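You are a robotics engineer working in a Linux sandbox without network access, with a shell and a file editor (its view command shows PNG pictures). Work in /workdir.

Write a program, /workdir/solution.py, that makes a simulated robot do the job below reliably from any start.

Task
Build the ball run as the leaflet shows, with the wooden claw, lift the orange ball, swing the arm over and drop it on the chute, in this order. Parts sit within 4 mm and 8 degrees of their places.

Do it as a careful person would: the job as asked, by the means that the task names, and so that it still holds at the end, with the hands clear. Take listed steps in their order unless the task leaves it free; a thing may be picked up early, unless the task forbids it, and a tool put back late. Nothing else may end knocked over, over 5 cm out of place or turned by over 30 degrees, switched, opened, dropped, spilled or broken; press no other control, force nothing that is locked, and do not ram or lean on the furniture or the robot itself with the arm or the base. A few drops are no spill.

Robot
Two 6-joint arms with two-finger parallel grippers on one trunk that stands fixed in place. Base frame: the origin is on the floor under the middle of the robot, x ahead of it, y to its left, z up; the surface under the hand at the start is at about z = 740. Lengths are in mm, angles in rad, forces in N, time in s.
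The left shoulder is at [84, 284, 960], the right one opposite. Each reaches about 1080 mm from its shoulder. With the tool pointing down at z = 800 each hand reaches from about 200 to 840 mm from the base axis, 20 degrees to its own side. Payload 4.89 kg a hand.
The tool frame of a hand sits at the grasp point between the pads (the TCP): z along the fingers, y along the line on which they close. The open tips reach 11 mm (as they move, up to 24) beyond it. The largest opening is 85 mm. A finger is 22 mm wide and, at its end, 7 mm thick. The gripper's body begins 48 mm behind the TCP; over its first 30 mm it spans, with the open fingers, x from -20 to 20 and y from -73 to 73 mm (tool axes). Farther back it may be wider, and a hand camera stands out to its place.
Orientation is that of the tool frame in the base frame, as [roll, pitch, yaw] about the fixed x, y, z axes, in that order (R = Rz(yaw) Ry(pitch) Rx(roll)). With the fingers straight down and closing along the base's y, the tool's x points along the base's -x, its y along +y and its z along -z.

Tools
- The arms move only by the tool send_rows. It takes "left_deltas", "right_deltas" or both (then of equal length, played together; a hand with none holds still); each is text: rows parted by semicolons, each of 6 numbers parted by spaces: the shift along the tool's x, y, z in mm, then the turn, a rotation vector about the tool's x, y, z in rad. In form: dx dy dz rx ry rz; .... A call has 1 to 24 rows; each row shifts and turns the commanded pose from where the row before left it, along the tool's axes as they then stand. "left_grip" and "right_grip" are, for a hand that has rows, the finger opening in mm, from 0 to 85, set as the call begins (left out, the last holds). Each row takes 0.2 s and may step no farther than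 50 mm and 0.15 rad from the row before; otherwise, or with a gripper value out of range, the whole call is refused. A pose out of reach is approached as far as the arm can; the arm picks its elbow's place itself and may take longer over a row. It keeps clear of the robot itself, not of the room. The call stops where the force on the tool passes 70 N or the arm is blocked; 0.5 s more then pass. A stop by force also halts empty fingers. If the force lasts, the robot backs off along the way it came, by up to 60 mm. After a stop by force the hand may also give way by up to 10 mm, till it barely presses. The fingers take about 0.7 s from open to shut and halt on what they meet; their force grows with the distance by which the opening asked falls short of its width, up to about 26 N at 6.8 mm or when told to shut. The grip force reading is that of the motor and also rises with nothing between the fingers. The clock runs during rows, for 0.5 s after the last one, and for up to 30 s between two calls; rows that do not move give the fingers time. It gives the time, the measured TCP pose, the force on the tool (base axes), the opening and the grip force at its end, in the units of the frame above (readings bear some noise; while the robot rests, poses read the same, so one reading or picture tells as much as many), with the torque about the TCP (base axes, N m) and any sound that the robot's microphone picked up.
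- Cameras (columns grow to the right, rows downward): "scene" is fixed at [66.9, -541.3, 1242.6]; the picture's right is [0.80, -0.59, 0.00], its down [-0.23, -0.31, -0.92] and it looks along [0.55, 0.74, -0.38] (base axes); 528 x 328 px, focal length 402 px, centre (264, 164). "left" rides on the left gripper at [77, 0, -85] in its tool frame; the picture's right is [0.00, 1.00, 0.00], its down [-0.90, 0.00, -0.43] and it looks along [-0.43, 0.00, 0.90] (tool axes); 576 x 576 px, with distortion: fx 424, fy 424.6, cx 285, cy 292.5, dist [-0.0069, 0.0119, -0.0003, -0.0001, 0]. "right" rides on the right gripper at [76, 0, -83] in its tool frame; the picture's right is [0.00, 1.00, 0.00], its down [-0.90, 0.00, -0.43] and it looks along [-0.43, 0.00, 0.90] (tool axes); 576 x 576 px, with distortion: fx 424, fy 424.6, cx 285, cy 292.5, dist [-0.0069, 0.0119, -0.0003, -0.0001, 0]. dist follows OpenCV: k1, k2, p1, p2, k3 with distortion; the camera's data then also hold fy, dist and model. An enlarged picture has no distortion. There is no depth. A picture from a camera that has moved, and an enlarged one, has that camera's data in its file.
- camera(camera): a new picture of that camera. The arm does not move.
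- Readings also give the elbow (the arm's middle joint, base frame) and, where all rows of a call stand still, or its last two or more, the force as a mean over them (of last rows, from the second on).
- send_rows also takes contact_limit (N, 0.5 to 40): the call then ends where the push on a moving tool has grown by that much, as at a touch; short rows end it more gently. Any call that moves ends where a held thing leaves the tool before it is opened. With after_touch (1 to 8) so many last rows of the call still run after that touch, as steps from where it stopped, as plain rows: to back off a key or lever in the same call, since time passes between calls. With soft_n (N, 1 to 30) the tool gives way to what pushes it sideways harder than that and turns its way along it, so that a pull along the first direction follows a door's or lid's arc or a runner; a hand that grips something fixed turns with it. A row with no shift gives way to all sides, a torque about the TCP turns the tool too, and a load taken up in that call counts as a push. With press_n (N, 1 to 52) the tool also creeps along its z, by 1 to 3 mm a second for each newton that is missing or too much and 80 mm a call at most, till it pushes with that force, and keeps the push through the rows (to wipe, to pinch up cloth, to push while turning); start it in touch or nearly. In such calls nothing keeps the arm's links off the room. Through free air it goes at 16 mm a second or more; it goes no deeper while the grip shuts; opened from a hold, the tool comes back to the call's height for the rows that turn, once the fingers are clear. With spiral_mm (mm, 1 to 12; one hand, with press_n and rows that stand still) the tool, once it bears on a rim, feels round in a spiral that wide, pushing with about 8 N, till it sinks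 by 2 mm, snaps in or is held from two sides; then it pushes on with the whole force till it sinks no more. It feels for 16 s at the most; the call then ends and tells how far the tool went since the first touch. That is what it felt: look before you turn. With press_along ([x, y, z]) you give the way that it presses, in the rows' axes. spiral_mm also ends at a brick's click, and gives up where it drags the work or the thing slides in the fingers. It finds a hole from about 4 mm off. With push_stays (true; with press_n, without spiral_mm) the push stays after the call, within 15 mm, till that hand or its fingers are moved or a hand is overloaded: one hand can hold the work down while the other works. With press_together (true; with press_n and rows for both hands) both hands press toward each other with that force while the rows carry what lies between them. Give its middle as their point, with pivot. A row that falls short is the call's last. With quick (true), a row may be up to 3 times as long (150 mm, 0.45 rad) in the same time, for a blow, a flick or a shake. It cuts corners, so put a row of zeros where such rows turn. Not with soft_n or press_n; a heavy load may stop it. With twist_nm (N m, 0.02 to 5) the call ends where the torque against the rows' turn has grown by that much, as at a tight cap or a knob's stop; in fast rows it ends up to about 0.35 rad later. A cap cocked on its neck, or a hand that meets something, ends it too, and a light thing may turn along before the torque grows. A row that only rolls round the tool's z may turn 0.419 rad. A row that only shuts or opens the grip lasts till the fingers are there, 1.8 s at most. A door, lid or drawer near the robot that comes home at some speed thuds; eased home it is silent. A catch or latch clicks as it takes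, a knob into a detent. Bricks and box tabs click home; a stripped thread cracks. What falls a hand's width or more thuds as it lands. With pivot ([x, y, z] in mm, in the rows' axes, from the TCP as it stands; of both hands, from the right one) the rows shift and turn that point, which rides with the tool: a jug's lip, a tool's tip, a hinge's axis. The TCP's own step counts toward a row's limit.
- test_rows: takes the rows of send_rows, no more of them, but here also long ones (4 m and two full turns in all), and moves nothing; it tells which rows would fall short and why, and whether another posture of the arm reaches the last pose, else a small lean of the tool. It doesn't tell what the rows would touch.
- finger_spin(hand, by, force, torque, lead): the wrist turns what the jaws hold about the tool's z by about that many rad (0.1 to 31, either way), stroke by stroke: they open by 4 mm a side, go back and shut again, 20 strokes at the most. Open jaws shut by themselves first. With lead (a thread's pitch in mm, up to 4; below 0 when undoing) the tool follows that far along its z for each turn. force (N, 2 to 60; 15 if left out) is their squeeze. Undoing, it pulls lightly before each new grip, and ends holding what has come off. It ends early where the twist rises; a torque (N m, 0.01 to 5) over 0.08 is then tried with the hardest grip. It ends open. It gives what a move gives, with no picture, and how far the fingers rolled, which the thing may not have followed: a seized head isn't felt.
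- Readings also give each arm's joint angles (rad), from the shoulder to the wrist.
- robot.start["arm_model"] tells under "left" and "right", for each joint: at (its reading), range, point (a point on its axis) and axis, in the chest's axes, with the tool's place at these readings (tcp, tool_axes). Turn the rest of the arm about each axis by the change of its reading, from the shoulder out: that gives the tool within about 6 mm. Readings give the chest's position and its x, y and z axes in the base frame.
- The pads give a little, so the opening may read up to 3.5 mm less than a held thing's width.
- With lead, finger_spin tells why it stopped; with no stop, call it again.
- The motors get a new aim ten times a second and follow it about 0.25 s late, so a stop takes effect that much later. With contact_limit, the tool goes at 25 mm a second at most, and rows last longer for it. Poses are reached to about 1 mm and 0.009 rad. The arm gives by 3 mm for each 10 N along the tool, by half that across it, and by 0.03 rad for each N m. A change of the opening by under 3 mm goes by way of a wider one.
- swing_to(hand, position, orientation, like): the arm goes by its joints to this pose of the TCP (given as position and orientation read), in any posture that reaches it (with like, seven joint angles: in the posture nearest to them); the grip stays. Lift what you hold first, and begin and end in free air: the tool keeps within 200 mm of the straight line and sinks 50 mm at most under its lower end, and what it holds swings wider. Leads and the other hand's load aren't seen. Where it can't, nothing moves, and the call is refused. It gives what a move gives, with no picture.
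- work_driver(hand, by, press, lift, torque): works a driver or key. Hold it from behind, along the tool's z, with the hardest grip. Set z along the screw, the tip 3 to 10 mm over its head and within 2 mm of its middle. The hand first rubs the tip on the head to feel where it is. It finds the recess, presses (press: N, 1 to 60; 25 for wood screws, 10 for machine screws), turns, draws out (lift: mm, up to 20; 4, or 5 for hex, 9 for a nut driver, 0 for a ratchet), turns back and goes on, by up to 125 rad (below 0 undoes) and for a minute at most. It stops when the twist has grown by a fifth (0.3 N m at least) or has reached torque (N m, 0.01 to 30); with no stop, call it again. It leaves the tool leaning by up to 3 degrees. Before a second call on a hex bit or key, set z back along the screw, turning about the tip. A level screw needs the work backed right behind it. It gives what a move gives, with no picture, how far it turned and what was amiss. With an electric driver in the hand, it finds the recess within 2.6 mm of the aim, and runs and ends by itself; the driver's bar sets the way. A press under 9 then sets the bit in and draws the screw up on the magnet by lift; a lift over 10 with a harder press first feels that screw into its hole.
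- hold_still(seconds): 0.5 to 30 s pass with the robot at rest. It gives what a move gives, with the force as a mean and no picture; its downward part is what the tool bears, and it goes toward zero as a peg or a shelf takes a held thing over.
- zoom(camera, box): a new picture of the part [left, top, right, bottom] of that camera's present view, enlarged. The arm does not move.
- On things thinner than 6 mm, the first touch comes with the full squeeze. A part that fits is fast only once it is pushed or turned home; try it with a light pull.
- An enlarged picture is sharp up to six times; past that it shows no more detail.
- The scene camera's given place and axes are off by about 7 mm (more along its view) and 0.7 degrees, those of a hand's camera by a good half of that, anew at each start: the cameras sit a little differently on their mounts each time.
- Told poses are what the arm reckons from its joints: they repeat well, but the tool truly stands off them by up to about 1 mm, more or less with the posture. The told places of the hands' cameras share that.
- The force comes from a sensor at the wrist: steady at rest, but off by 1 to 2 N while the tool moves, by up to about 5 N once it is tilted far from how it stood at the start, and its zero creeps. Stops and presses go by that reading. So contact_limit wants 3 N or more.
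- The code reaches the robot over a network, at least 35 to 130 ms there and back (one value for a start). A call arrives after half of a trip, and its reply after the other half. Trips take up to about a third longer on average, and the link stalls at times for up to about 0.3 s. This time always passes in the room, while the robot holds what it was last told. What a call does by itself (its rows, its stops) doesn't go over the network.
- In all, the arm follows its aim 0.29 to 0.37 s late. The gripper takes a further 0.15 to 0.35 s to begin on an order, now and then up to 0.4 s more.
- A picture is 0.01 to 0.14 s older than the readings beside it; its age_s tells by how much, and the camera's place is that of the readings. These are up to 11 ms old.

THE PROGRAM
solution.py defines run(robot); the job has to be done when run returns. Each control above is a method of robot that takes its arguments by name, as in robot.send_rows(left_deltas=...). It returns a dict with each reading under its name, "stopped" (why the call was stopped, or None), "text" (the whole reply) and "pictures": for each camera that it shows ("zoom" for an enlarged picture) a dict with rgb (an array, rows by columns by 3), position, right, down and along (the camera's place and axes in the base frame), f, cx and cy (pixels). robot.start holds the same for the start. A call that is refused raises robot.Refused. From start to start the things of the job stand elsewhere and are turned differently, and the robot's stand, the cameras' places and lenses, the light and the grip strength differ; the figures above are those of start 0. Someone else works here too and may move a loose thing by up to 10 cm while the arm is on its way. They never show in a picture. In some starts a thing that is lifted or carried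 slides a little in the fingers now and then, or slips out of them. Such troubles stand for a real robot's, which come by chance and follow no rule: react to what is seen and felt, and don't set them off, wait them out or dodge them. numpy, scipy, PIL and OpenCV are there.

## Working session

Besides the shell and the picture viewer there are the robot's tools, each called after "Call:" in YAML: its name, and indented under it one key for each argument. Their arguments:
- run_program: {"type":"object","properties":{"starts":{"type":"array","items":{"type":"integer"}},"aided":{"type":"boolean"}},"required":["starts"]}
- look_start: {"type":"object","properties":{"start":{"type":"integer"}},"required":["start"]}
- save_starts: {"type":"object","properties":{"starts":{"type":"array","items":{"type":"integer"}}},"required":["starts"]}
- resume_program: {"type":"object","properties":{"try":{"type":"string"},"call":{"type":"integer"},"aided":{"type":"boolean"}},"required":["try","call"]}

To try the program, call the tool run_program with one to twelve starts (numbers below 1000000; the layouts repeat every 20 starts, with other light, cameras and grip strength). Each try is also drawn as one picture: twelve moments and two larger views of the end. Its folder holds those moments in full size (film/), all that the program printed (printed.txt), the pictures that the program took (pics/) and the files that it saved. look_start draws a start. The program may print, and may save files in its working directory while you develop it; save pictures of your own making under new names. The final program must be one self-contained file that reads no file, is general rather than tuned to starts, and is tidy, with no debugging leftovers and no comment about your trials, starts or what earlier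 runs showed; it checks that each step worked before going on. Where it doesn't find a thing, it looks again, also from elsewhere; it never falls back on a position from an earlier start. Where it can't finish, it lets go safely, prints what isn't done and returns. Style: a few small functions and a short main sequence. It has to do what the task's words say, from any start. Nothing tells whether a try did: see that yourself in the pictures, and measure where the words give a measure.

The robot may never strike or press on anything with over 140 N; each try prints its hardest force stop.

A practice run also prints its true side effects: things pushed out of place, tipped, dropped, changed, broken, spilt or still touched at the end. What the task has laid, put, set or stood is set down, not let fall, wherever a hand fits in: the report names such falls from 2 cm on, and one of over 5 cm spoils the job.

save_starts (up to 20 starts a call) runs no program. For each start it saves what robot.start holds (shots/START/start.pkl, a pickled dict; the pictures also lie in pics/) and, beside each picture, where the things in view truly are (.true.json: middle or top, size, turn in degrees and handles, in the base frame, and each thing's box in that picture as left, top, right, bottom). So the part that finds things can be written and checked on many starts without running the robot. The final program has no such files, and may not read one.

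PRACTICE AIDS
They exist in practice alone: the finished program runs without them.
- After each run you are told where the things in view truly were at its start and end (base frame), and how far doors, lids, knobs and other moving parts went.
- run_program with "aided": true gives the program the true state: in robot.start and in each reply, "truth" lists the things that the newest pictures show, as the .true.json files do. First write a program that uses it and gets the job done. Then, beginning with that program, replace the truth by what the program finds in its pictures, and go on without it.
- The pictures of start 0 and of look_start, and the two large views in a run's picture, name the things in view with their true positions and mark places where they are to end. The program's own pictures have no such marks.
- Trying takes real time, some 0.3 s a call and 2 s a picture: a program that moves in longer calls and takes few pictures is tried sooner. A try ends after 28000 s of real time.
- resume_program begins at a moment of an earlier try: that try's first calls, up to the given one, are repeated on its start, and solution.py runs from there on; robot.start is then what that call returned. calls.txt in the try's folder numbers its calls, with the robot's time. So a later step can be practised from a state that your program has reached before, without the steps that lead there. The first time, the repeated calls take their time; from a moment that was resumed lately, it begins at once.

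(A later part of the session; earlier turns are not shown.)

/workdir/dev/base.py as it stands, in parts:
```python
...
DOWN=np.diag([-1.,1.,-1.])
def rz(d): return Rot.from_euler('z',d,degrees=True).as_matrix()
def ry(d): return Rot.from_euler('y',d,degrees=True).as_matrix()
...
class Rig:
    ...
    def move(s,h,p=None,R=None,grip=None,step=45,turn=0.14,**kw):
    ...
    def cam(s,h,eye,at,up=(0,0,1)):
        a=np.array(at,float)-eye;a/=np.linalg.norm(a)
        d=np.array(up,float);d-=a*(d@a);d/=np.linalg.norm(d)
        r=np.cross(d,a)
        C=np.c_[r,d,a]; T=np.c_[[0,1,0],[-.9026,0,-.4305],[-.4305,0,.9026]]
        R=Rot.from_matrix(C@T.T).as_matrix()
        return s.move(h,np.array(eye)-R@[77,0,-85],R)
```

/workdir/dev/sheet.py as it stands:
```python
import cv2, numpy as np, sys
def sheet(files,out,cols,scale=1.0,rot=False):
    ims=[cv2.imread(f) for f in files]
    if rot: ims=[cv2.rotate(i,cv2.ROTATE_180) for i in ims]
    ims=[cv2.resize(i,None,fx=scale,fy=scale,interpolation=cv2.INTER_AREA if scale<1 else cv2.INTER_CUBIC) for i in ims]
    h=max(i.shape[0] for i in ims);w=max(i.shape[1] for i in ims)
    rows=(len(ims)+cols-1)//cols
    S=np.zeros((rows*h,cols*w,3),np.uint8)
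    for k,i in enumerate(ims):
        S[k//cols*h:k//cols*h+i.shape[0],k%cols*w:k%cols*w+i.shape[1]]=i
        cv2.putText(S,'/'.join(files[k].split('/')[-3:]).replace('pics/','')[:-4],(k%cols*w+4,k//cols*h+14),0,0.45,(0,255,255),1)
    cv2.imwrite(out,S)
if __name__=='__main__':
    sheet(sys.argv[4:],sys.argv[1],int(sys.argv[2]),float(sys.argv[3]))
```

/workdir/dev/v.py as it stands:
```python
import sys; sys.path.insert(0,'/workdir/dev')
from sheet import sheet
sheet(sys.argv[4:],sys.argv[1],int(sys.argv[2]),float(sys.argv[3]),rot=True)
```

View /tmp/a.png

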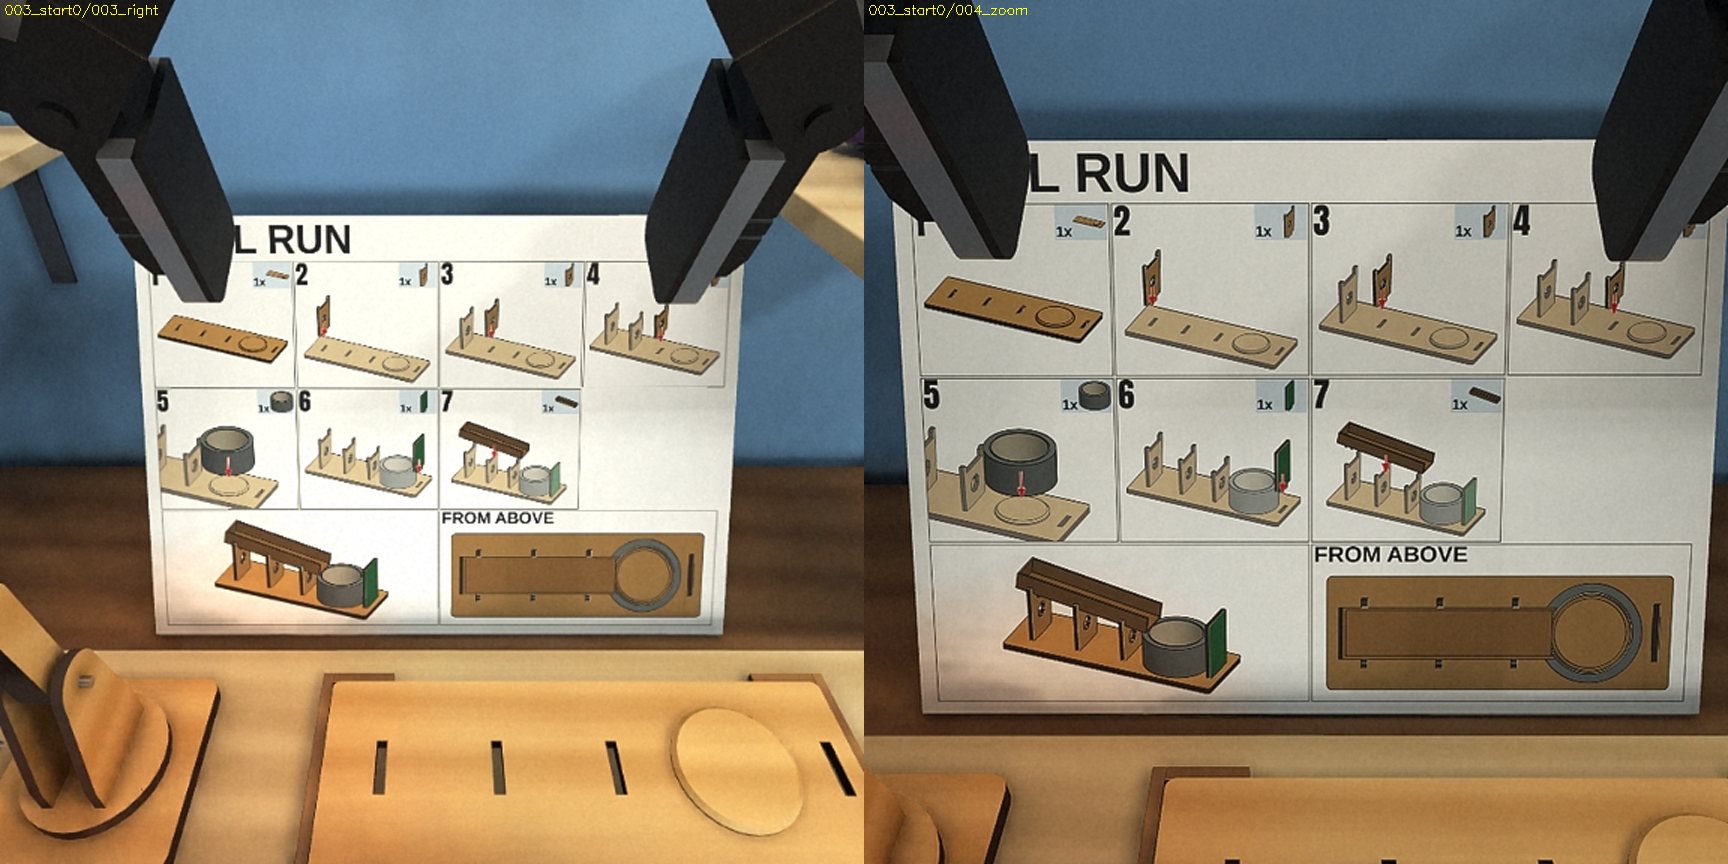

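View /tmp/b.png

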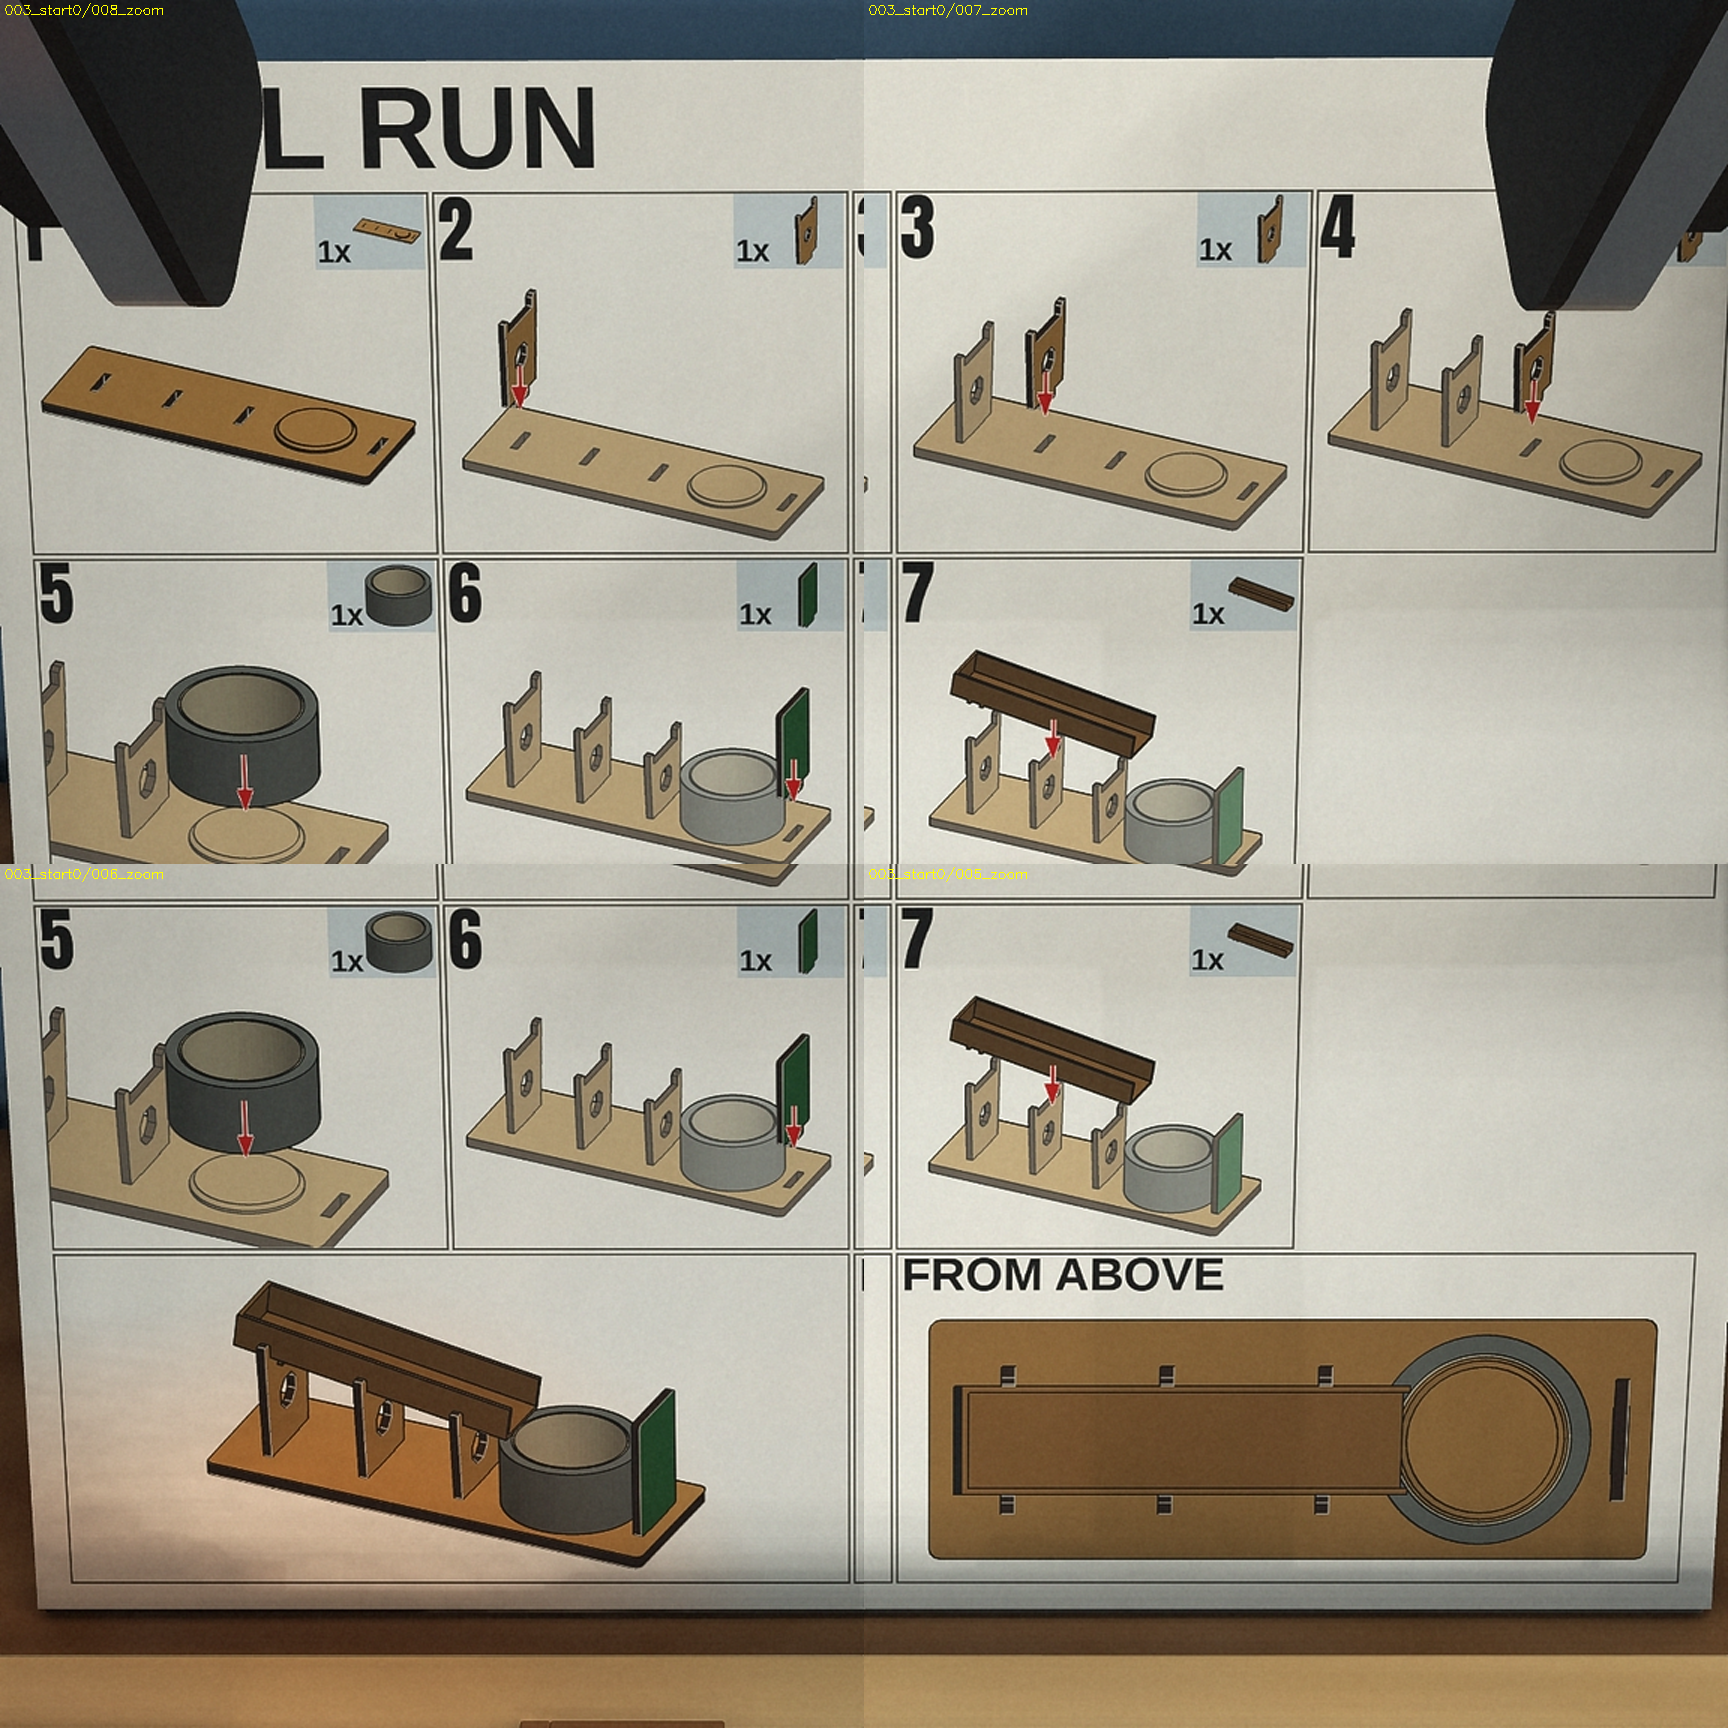

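View /tmp/c.png

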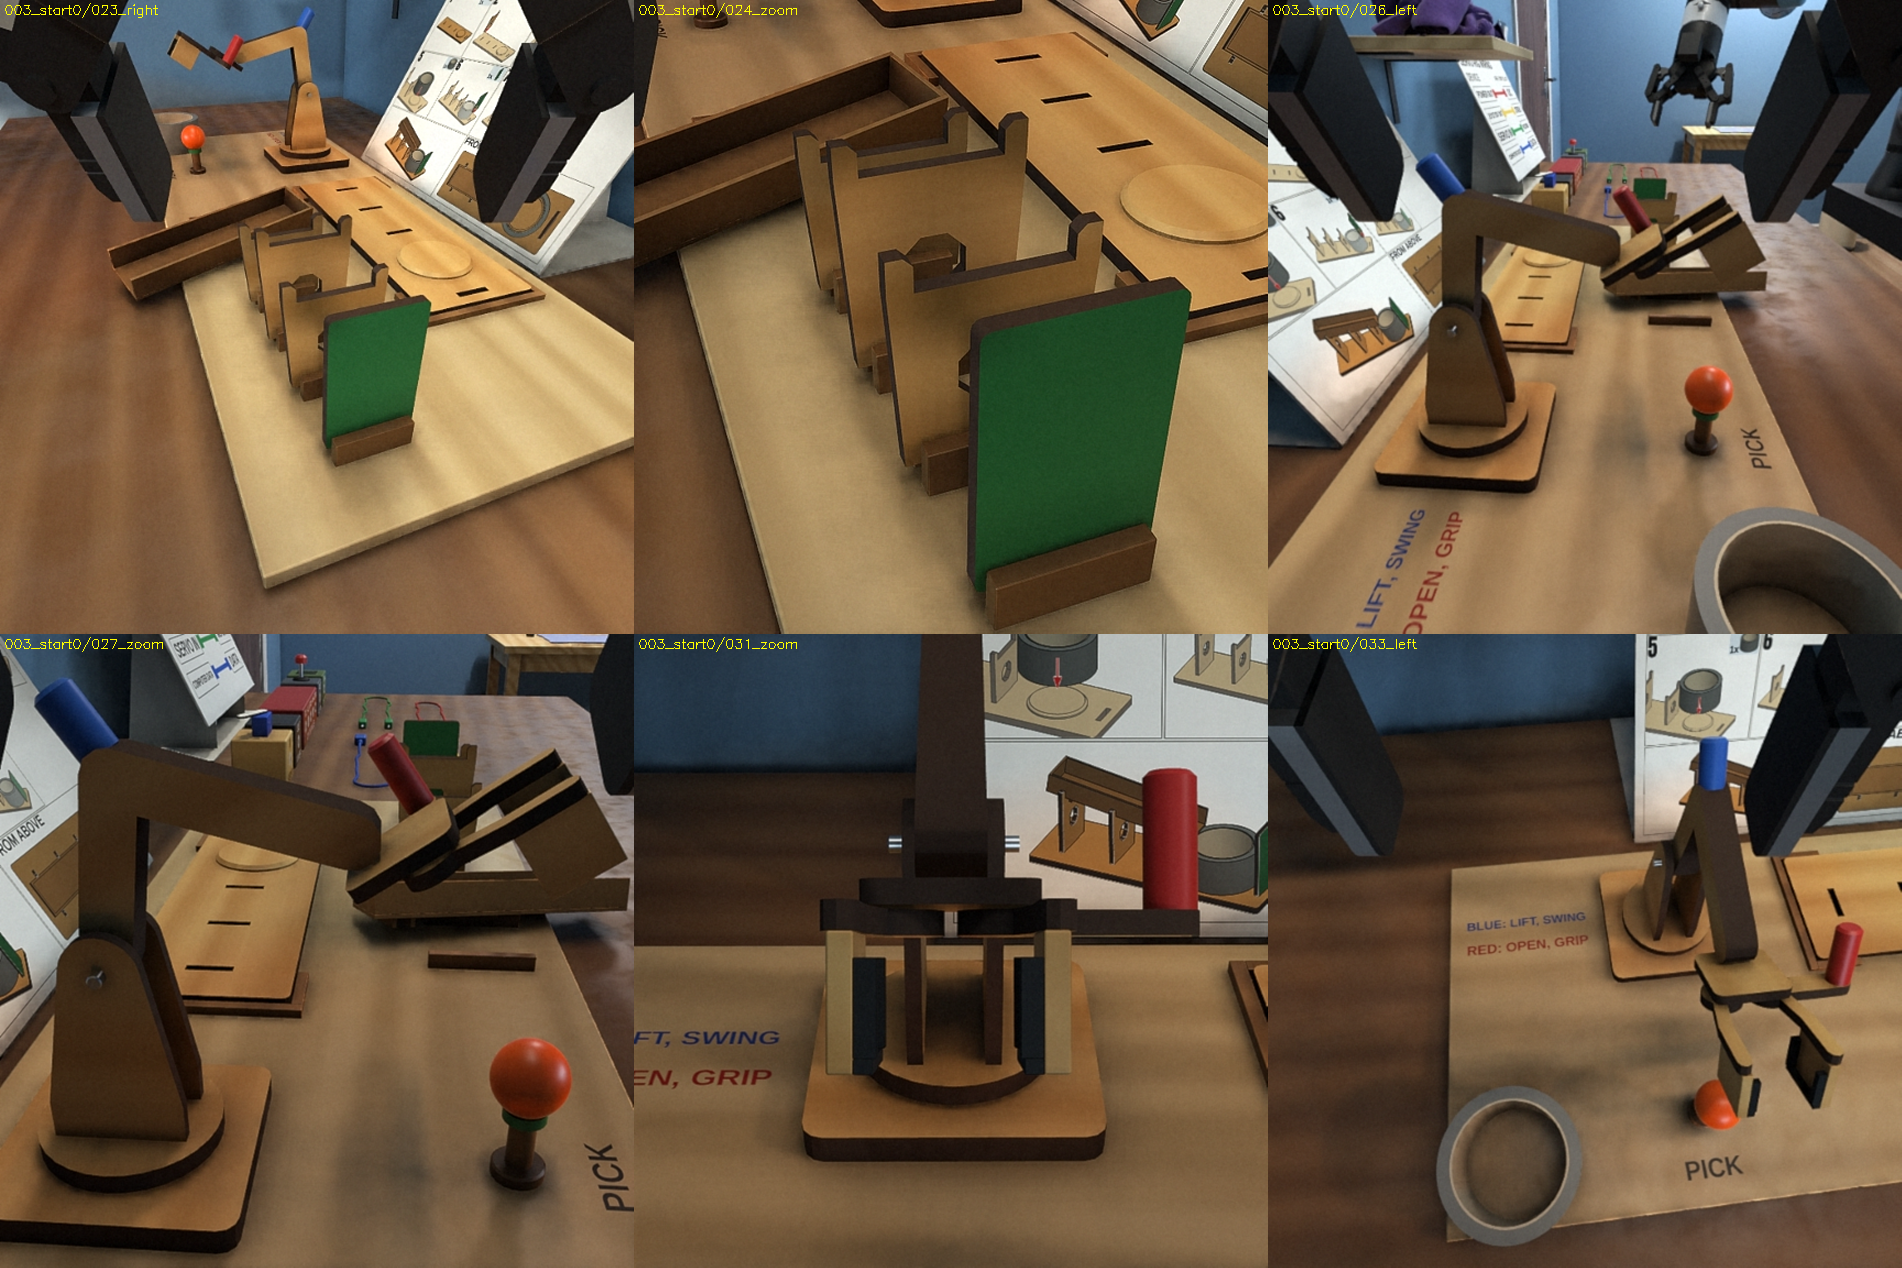

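```bash
cd /workdir; cat > dev/e2.py <<'E'
def run(robot):
    g=Rig(robot); O=np.array([735,280,0.])
    print([t for t in robot.start['truth'] if 'chute' in t['name']])
    def show(r): print(r['time'],r['right_position'],r['right_orientation'],r['right_contact_force']); g.last=r
    show(robot.start)
    for k in range(3):
        for d in ['0 40 0 0 0 0;0 40 20 0 0 0.1','0 0 0 0 0 0','0 0 0 0 0 -0.1;0 -40 0 0 0 0;0 -40 -20 0 0 0','0 0 0 0 0 0']:
            show(robot.send_rows(right_deltas=d))
    print('small')
    for k in range(8): show(robot.send_rows(right_deltas='0 0.2 0 0 0 0'))
    for k in range(8): show(robot.send_rows(right_deltas='0.2 0 0 0 0 0.002'))
    show(robot.hold_still(seconds=1))
    C=O+[0,-290,764]
    def view(h,R,at,dist,zs=([0,0,576,576],)):
        a=R@[-.4305,0,.9026]
        g.move(h,at-a*dist-R@[77,0,-85],R)
        g.last=robot.hold_still(seconds=0.6)
        for z in zs: robot.zoom(camera=h,box=list(z))
    for yaw,pitch,dist,dy in [(0,0,400,0),(0,20,380,0),(0,-20,360,0),(45,0,380,0),(90,0,380,0),(130,15,380,0),(-45,0,380,0),(-80,10,380,0),(0,0,260,60),(0,0,260,-70),(0,22,250,-70),(0,22,250,60)]:
        view('right',rz(yaw)@ry(pitch)@DOWN,C+[0,dy,0],dist)
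        if yaw==0 and pitch==0: robot.camera(camera='right')
    g.move('right',O+[-200,-400,1080],DOWN)
    T=O+[-155,-460,790]
    for yaw,pitch,dist,dy in [(0,20,300,0),(0,0,300,0),(60,-10,300,0),(90,-25,330,0),(-60,0,300,0),(-90,-15,300,40)]:
        view('right',rz(yaw)@ry(pitch)@DOWN,T+[0,dy,0],dist,[(130,130,450,450)])
    g.move('right',O+[-200,-400,1080],DOWN)
    T=np.array([545,4,772.])
    for yaw,pitch,dist,dy in [(18,20,300,0),(18,-20,300,0),(108,0,300,0),(-72,-10,300,0)]:
        view('right',rz(yaw)@ry(pitch)@DOWN,T+[0,dy,0],dist,[(100,100,480,480)])
    g.move('right',O+[-250,-500,1150],DOWN)
    for y in (-350,-650):
        g.cam('right',O+[-300,y,1300],O+[100,-520,1000]); robot.zoom(camera='right',box=[0,0,576,576])
    g.move('right',O+[-250,-600,1150],DOWN)
    for y in (50,300):
        g.cam('left',O+[-300,y,1300],O+[100,200,1000]); robot.zoom(camera='left',box=[0,0,576,576])
    g.move('left',O+[-200,-100,1120],DOWN)
    for yaw,pitch,dist,dy in [(0,0,400,0),(0,20,380,0),(0,-20,360,0),(-45,0,400,0),(-90,10,400,0),(60,0,380,0)]:
        view('left',rz(yaw)@ry(pitch)@DOWN,C+[0,dy,0],dist)
    g.move('left',O+[-200,-100,1150],DOWN)
    T=O+[-90,0,880]
    for yaw,pitch,dist,dy in [(70,-30,330,0),(0,20,330,0),(0,-20,330,0),(-60,-20,330,0),(-80,-50,330,0)]:
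        view('left',rz(yaw)@ry(pitch)@DOWN,T+[0,dy,0],dist,[(100,100,480,480)])
    T=np.array([546,426,780.])
    for yaw,pitch,dist,dy in [(-60,0,260,0),(0,20,260,0),(0,-20,260,0)]:
        view('left',rz(yaw)@ry(pitch)@DOWN,T+[0,dy,0],dist,[(130,130,450,450)])
E
cat dev/base.py dev/e2.py > solution.py
```

```text
(no output)
```

Call:
run_program:
  starts: [0]
  aided: true

```text
start 0: the program ran to its end; ended at 170 s after 154 calls; force stops 1, the hardest at 70 N; side effects: none; picture: runs/004_start0/film.png
truly, at the start (base frame, mm): tall trestle middle [580.0, -155.0, 802.0], turned 0.0 degrees; middle trestle middle [580.0, -210.0, 797.0], turned 0.0 degrees; short trestle middle [580.0, -100.0, 793.0], turned 0.0 degrees; long card chute middle [545.0, 4.0, 772.0], turned -162.0 degrees; cloth tape roll middle [546.0, 426.0, 778.0], turned 159.0 degrees; green backstop middle [580.0, -265.0, 803.0], turned 0.0 degrees; wooden claw middle [598.0, 249.0, 910.0], turned to 0.0 degrees (shut 0.0, open 22.0); orange ball middle [565.0, 280.0, 804.0], turned 90.0 degrees; claw finger middle [583.0, 298.0, 910.0], turned to 0.0 degrees (shut 0.0, open 22.0); arm boom middle [695.0, 280.0, 905.0], turned to 34.8 degrees (shut 0.0, open 35.0); orange t-shirt middle [912.0, 501.0, 1085.0], its own corners (two of the hem, then the upper outer ends) [[885.0, 543.0, 1051.0], [922.0, 504.0, 1051.0], [888.0, 392.0, 1051.0], [878.0, 470.0, 1051.0]], the middle of its top edge [897.0, 479.0, 1120.0], 16% lying open; arm turret middle [735.0, 280.0, 796.0], turned to 0.0 degrees (shut 0.0, open 90.0); purple t-shirt middle [918.0, -250.0, 1085.0], its own corners (two of the hem, then the upper outer ends) [[969.0, -261.0, 1052.0], [963.0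, -224.0, 1051.0], [891.0, -191.0, 1051.0], [924.0, -362.0, 1057.0]], the middle of its top edge [869.0, -263.0, 1051.0], 17% lying open
truly, at the end (base frame, mm): tall trestle middle [580.0, -155.0, 802.0], turned 0.0 degrees; middle trestle middle [580.0, -210.0, 797.0], turned 0.0 degrees; short trestle middle [580.0, -100.0, 793.0], turned 0.0 degrees; long card chute middle [545.0, 4.0, 772.0], turned -162.0 degrees; cloth tape roll middle [546.0, 426.0, 778.0], turned 159.0 degrees; green backstop middle [580.0, -265.0, 803.0], turned 0.0 degrees; wooden claw middle [598.0, 249.0, 910.0], turned to 0.0 degrees (shut 0.0, open 22.0); orange ball middle [565.0, 280.0, 804.0], turned 90.0 degrees; claw finger middle [583.0, 298.0, 910.0], turned to 0.0 degrees (shut 0.0, open 22.0); arm deck middle [660.0, 80.0, 765.0], turned -90.0 degrees; arm boom middle [695.0, 280.0, 905.0], turned to 34.8 degrees (shut 0.0, open 35.0); course plate middle [735.0, -10.0, 761.0], turned -90.0 degrees; arm turret middle [735.0, 280.0, 796.0], turned to 0.0 degrees (shut 0.0, open 90.0); ball run leaflet middle [935.0, 80.0, 873.0], turned -90.0 degrees
truly, parts that move: wooden claw turns from 0 (shut) to 22 (open) degrees: 0 at the start, 0 to 0 on the way, 0 at the end; claw finger turns from 0 (shut) to 22 (open) degrees: 0 at the start, 0 to 0 on the way, 0 at the end; arm boom turns from 0 (shut) to 35 (open) degrees: 34.8 at the start, 34.8 to 34.8 on the way, 34.8 at the end; arm turret turns from 0 (shut) to 90 (open) degrees: 0 at the start, 0 to 0 on the way, 0 at the end
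[ 540.   553.8 1262. ] err [ 0.2 -0.7  0.8] [-0.003  0.002  0.003] F [2.7, 1.9, -0.5] T [-0.25, 0.3, -0.2] open 85.2 0.0 None []
left t 129.6 to [ 535.  180. 1120.] err [-0.9  2.5 -1.6] [ 0.007 -0.004 -0.002] F [-0.2, 0.2, 0.1] T [-0.02, -0.02, -0.01] open 85.2 0.1 None []
left t 130.5 to [ 639.8  -10.  1040. ] err [-102.5  187.8   76.3] [ 0.007 -0.004 -0.004] F [0.8, 0.7, -0.2] T [-0.12, 0.13, -0.01] open 85.2 0.0 None []
left t 132.7 to [ 741.9  -10.  1036. ] err [-204.7  188.    80.4] [ 0.006 -0.353 -0.005] F [0.0, 0.2, -0.4] T [-0.04, 0.03, 0.0] open 85.2 0.0 None []
left t 134.8 to [579.7 -10.  962.8] err [-42.5 188.  153.6] [ 0.007  0.345 -0.002] F [0.1, 0.6, -0.5] T [-0.09, 0.02, -0.01] open 85.2 0.0 None []
left t 137.0 to [ 667.7   57.3 1040. ] err [-130.5  120.7   76.4] [ 0.005 -0.006  0.782] F [-0.3, 0.7, -0.6] T [-0.1, -0.04, -0.01] open 85.2 0.1 None []
left t 139.3 to [ 735.    35.8 1052.4] err [-197.8  142.2   64. ] [-0.135 -0.145  1.562] F [-0.5, 0.1, -0.7] T [-0.02, -0.06, -0.02] open 85.2 0.0 None []
left t 141.5 to [ 691.7  -85.  1022. ] err [-154.5  263.    94.4] [ 0.008 -0.    -1.051] F [0.1, 0.2, -0.7] T [-0.04, 0.01, -0.01] open 85.2 0.0 None []
left t 143.7 to [ 535.  180. 1150.] err [  1.4  -2.8 -31.9] [ 0.007 -0.004 -0.004] F [-0.2, 0.2, -0.3] T [-0.03, -0.02, -0.02] open 85.2 0.1 None []
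left t 144.8 to [ 589.3  127.  1031.8] err [-52.8  50.3  86.2] [-0.311  0.457 -1.194] F [0.0, 0.0, -0.4] T [-0.01, 0.01, -0.01] open 85.2 0.0 None []
left t 147.6 to [ 656.7  280.  1102.3] err [-0.1  0.1 -0.4] [-0.003  0.003 -0.004] F [-1.9, -1.4, -1.0] T [0.19, -0.2, -0.09] open 85.2 0.0 None []
left t 151.7 to [ 511.1  280.  1057.8] err [ 0.6 -2.4  0.1] [-0.001 -0.002  0.001] F [1.9, 1.5, 0.3] T [-0.2, 0.26, -0.11] open 85.2 0.0 None []
left t 155.3 to [ 578.   396.  1057.8] err [-0.4  0.6 -0.4] [-0.002 -0.     0.005] F [0.2, 1.1, -0.2] T [-0.15, 0.02, -0.06] open 85.2 0.1 None []
left t 158.2 to [609.4 481.8 967. ] err [ 0.3 -0.5  0.5] [ 0.003  0.003 -0.003] F [0.9, 1.7, -0.2] T [-0.15, 0.1, -0.17] open 85.2 0.1 None []
left t 162.5 to [528.5 456.3 929.7] err [-0.6  0.9 -0.7] [-0.005  0.001 -0.001] F [0.0, -0.1, -0.2] T [0.02, 0.01, -0.01] open 85.2 0.1 None []
left t 166.1 to [564.4 426.  932.6] err [0.4 0.3 0.4] [ 0.003 -0.    -0.002] F [-2.3, -0.9, -0.5] T [0.12, -0.27, -0.07] open 85.2 0.0 None []
left t 169.1 to [462.  426.  908.7] err [-0.2 -0.3  0.2] [ 0.001 -0.003  0.001] F [2.4, 1.3, -0.1] T [-0.19, 0.32, -0.08] open 85.2 0.0 None []
```

```bash
cd /workdir; head -64 runs/004_start0/printed.txt | cut -c1-210 | sed 's/T \[[^]]*\]//'; ls runs/004_start0/pics/*.png | xargs -n1 basename | tr '\n' ' '
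```

```text
[{'name': 'long card chute', 'centre': [545.0, 4.0, 772.0], 'size': [200.0, 50.0, 33.0], 'yaw': -162.0, 'tilt': 13, 'foot_top_z': [743.0, 801.0]}]
0.0 [534.1, -169.2, 1145.2] [-3.142, 0.0, -3.141] [0.0, 0.0, 0.0]
1.1 [533.4, -89.2, 1125.9] [-3.137, 0.0, 3.046] [0.2, -0.7, -0.2]
2.0 [533.8, -89.5, 1125.7] [-3.14, 0.0, 3.045] [0.1, -0.4, -0.3]
3.3 [533.9, -169.3, 1145.5] [3.14, 0.0, 3.14] [-0.1, 0.1, 0.1]
4.2 [533.9, -169.2, 1145.5] [-3.14, 0.0, 3.138] [-0.1, -0.1, -0.1]
6.2 [535.1, -89.7, 1125.1] [-3.14, 0.0, 3.047] [0.0, -0.2, 0.0]
8.0 [534.3, -89.2, 1124.8] [-3.14, 0.0, 3.047] [-0.1, -0.2, -0.2]
9.3 [533.9, -169.3, 1144.9] [3.14, 0.002, 3.14] [0.0, -0.4, -0.7]
10.2 [533.9, -169.0, 1145.0] [-3.14, 0.0, 3.14] [0.3, -0.3, -0.6]
11.4 [533.8, -88.7, 1124.9] [-3.14, -0.002, 3.044] [0.0, -0.2, -0.2]
12.4 [534.0, -89.6, 1125.2] [3.14, -0.002, 3.04] [-0.3, -0.3, -0.2]
13.7 [534.0, -169.5, 1145.2] [3.136, -0.001, 3.141] [0.2, -0.2, -0.9]
14.6 [534.0, -169.1, 1145.1] [3.14, -0.004, -3.141] [0.1, 0.0, -0.5]
small
15.5 [534.0, -169.1, 1145.1] [3.14, -0.004, -3.141] [0.0, -0.1, -0.3]
16.4 [534.0, -169.2, 1145.1] [3.14, -0.004, -3.141] [-0.1, -0.3, -0.5]
17.3 [534.0, -169.2, 1145.1] [3.14, -0.004, -3.141] [-0.1, -0.4, -0.4]
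18.2 [534.0, -169.2, 1145.1] [3.14, -0.004, -3.141] [-0.1, -0.3, -0.4]
19.2 [534.0, -169.2, 1145.1] [3.14, -0.002, -3.141] [0.0, -0.5, -0.4]
20.1 [534.0, -168.1, 1145.0] [3.14, -0.004, -3.141] [0.0, -0.2, -0.4]
21.0 [534.0, -168.2, 1145.1] [3.14, -0.002, -3.141] [-0.1, -0.1, -0.3]
21.9 [534.0, -168.2, 1145.0] [3.14, -0.004, -3.141] [-0.1, -0.1, -0.4]
22.8 [534.0, -168.2, 1145.1] [3.14, -0.004, -3.141] [0.1, -0.2, -0.2]
23.7 [534.0, -168.2, 1145.1] [3.14, -0.004, -3.141] [0.0, -0.4, -0.3]
24.6 [534.0, -168.2, 1145.0] [3.14, -0.002, -3.141] [-0.3, -0.2, -0.4]
25.5 [533.1, -167.6, 1145.1] [3.14, -0.002, 3.133] [-0.3, -0.1, -0.3]
26.4 [533.2, -167.6, 1145.0] [3.14, -0.003, 3.133] [0.0, -0.2, -0.2]
27.4 [533.2, -167.6, 1145.0] [3.14, -0.003, 3.133] [0.3, -0.1, -0.4]
28.3 [533.2, -167.6, 1145.0] [3.14, -0.003, 3.133] [0.0, -0.2, -0.2]
29.2 [532.9, -168.7, 1145.0] [3.14, -0.001, 3.124] [-0.3, -0.7, -0.2]
30.8 [532.9, -168.7, 1145.0] [3.14, -0.003, 3.124] [-0.3, -0.7, -0.2]
right t 33.4 to [ 639.8  -10.  1040. ] err [-0.7  0.3  1. ] [-0.002 -0.005 -0.001] F [-0.2, -0.3, 0.0]  open 85.2 0.1 None []
right t 37.1 to [ 741.9  -10.  1036. ] err [-10.6  -0.3  -1.4] [-0.    -0.033  0.001] F [-0.4, 0.0, -0.8]  open 85.2 0.0 None []
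right t 40.5 to [579.7 -10.  962.8] err [-0.5  0.   0.2] [ 0.001 -0.004  0.002] F [-0.1, -0.7, 0.2]  open 85.2 0.1 None []
right t 43.9 to [ 673.8  -71.2 1022. ] err [-0.3 -0.6 -0.3] [ 0.001 -0.002 -0.004] F [0.0, -0.1, -0.2]  open 85.2 0.1 None []
right t 47.0 to [ 735.   -96.6 1022. ] err [-0.2  0.5 -0.2] [0.002 0.004 0.004] F [-0.2, -0.1, -0.2]  open 85.2 0.0 None []
right t 50.2 to [ 745.8  -22.9 1035.6] err [ 1.2  0.3 -0.5] [-0.003  0.002  0.003] F [0.4, -0.9, 0.5]  open 85.2 0.1 None []
right t 56.7 to [ 673.8   51.2 1022. ] err [-0.8 -0.1  0.7] [-0.    -0.001 -0.   ] F [0.3, -0.3, 0.1]  open 85.2 0.1 None []
right t 59.7 to [ 728.    29.9 1033.1] err [ 0.1 -0.2 -0.1] [-0.001 -0.002 -0.001] F [0.0, -0.2, -0.5]  open 85.2 0.1 None []
right t 63.9 to [700.1  50.  913.7] err [-0.4  0.3  0.1] [ 0.004  0.004 -0.002] F [0.1, -0.6, -0.5]  open 85.2 0.1 None []
right t 66.5 to [700.1 -80.  913.7] err [ 0.3 -0.5 -0.7] [0.004 0.002 0.005] F [0.0, -0.3, -0.1]  open 85.2 0.1 None []
right t 69.3 to [759.3 -80.  905.9] err [-15.    8.4   6.3] [-0.015 -0.126  0.009] F [-0.5, 0.4, 0.6]  open 85.2 0.1 stopped in row 3 (right hand): the force on the tool passed its limit at
right t 72.4 to [759.3  50.  905.9] err [ -3.9 -31.2   1.7] [ 0.005 -0.025 -0.002] F [-0.1, 0.6, -0.4]  open 85.2 0.0 None []
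right t 76.9 to [ 535. -120. 1080.] err [0.8 0.7 0.6] [ 0.002  0.002 -0.   ] F [0.0, -0.3, -0.3]  open 85.2 0.0 None []
right t 78.2 to [ 594.5 -180.   982.4] err [-0.1 -0.1 -0.1] [0.001 0.003 0.001] F [0.1, 0.2, -0.5]  open 85.2 0.0 None []
right t 80.8 to [ 527.8 -180.   975.8] err [-0.1 -0.2 -0.4] [0.004 0.    0.003] F [-0.3, -0.5, -0.1]  open 85.2 0.1 None []
right t 84.3 to [ 538.2 -252.4  963.9] err [0.1 0.4 0.4] [-0.003  0.002 -0.004] F [-0.1, -0.2, -0.4]  open 85.2 0.1 None []
right t 87.5 to [ 580.  -328.9  955.4] err [-0.4 -0.2  0.2] [ 0.002 -0.003  0.003] F [-1.0, 0.5, -0.6]  open 85.2 0.1 None []
right t 93.4 to [ 553.9 -134.8  975.8] err [-0.4 -0.3 -0.5] [-0.002  0.003  0.002] F [0.0, -0.1, -0.3]  open 85.2 0.0 None []
right t 96.5 to [580.  -41.5 956. ] err [-0.6  0.7  0.4] [-0.001 -0.005 -0.002] F [0.9, -0.5, -0.3]  open 85.2 0.0 None []
right t 100.9 to [ 535. -120. 1080.] err [-0.3 -0.2 -0.2] [-0.    -0.002  0.002] F [0.4, 0.1, -0.4]  open 85.2 0.1 None []
right t 103.3 to [558.8   8.5 964.4] err [-0.  -0.7  1.1] [ 0.003  0.001 -0.003] F [0.2, 0.2, -0.8]  open 85.2 0.1 None []
right t 106.4 to [438.  -30.8 928.7] err [0.2 0.4 0.5] [ 0.001 -0.004 -0.002] F [0.7, -0.5, 0.2]  open 85.2 0.0 None []
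right t 111.0 to [561.1 -45.6 957.8] err [ 1.2  0.4 -0.7] [-0.002  0.005  0.004] F [0.0, -0.4, -0.2]  open 85.2 0.1 None []
right t 116.6 to [519.2  83.5 945.9] err [ 17.  -54.2   4.4] [ 0.037 -0.122 -1.37 ] F [0.6, -0.7, -0.2]  open 85.2 0.0 None []
right t 118.8 to [ 485. -220. 1150.] err [  51.2  249.3 -199.8] [-0.102 -0.156 -2.631] F [0.9, -0.8, -0.4]  open 85.2 0.0 None []
right t 119.7 to [ 535.4 -112.7 1264.7] err [ 2.000e-01  1.422e+02 -3.133e+02] [ 0.516 -0.1   -2.167] F [0.5, -0.7, -0.1]  open 85.2 0.1 None []
right t 120.7 to [ 538.2 -336.4 1263. ] err [  -2.9  365.1 -310. ] [ 0.592  0.098 -2.858] F [0.5, -0.3, -0.2]  open 85.2 0.1 None []
right t 121.7 to [ 485. -320. 1150.] err [  50.2  348.8 -197.2] [-0.105 -0.174 -2.622] F [0.5, -0.5, -0.5]  open 85.2 0.1 None []
left t 123.4 to [ 536.9  368.2 1263.8] err [-0.2 -0.8 -0.4] [ 0.001 -0.    -0.001] F [1.9, 1.7, -0.6]  open 85.2 0.0 None []
left t 126.1 to [ 540.   553.8 1262. ] err [ 0.2 -0.7  0.8] [-0.003  0.002  0.003] F [2.7, 1.9, -0.5]  open 85.2 0.0 None []
left t 129.6 to [ 535.  180. 1120.] err [-0.9  2.5 -1.6] [ 0.007 -0.004 -0.002] F [-0.2, 0.2, 0.1]  open 85.2 0.1 None []
left t 130.5 to [ 639.8  -10.  1040. ] err [-102.5  187.8   76.3] [ 0.007 -0.004 -0.004] F [0.8, 0.7, -0.2]  open 85.2 0.0 None []
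000_left.png 000_right.png 000_scene.png 038_zoom.png 039_right.png 042_zoom.png 046_zoom.png 050_zoom.png 053_zoom.png 057_zoom.png 061_zoom.png 064_zoom.png 068_zoom.png 069_right.png 072_zoom.png 073_right.png 077_zoom.png 080_zoom.png 085_zoom.png 089_zoom.png 092_zoom.png 096_zoom.png 100_zoom.png 103_zoom.png 108_zoom.png 112_zoom.png 116_zoom.png 119_zoom.png 123_zoom.png 125_zoom.png 128_zoom.png 131_zoom.png 135_zoom.png 139_zoom.png 142_zoom.png 145_zoom.png 148_zoom.png 152_zoom.png 156_zoom.png 159_zoom.png 163_zoom.png 166_zoom.png 169_zoom.png 173_zoom.png 176_zoom.png 179_zoom.png 
```

View /workdir/runs/004_start0/film.png

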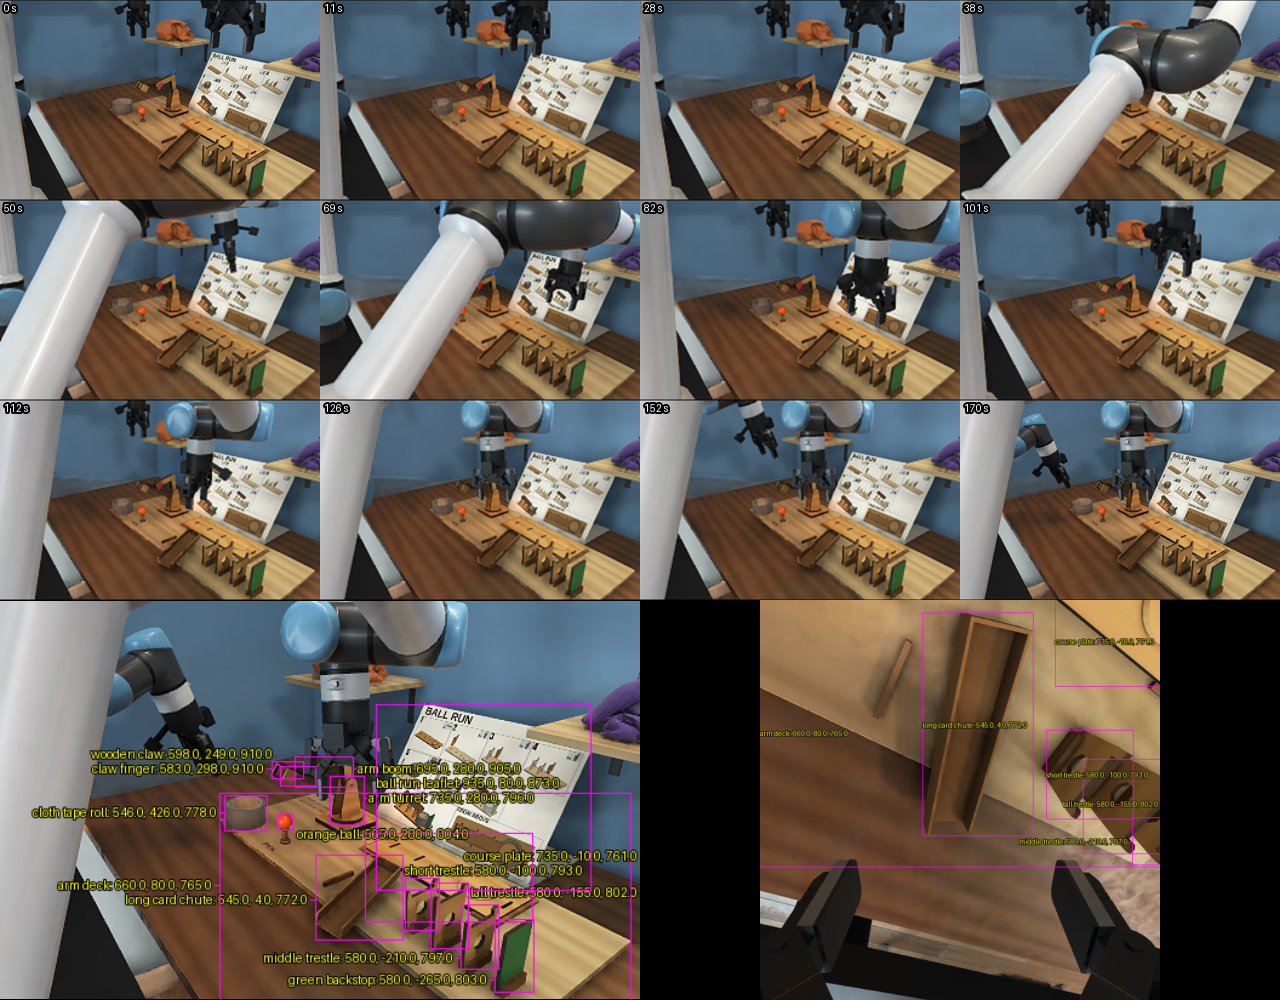

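```bash
cd /workdir; P=runs/004_start0/pics; cat $P/038_zoom.json; echo; cat $P/039_right.json; python3 dev/v.py /tmp/a.png 3 1.0 $P/038_zoom.png $P/068_zoom.png $P/072_zoom.png $P/085_zoom.png $P/096_zoom.png $P/103_zoom.png $P/108_zoom.png $P/112_zoom.png $P/116_zoom.png
```

```text
{"position": [562.0, -9.0, 1123.8], "right": [0.0011, 1.0, -0.0015], "down": [0.9006, -0.0003, 0.4346], "along": [0.4346, -0.0019, -0.9006], "f": 423.7, "cx": 284.9, "cy": 292.2, "age_s": 0.045}
{"position": [562.0, -9.0, 1123.8], "right": [0.001, 1.0, -0.0015], "down": [0.9006, -0.0003, 0.4346], "along": [0.4346, -0.0019, -0.9006], "f": 424.0, "cx": 285.0, "cy": 292.5, "fy": 424.6, "dist": [-0.0069, 0.0119, -0.0003, -0.0001, 0], "model": "radial", "age_s": 0.035}
```

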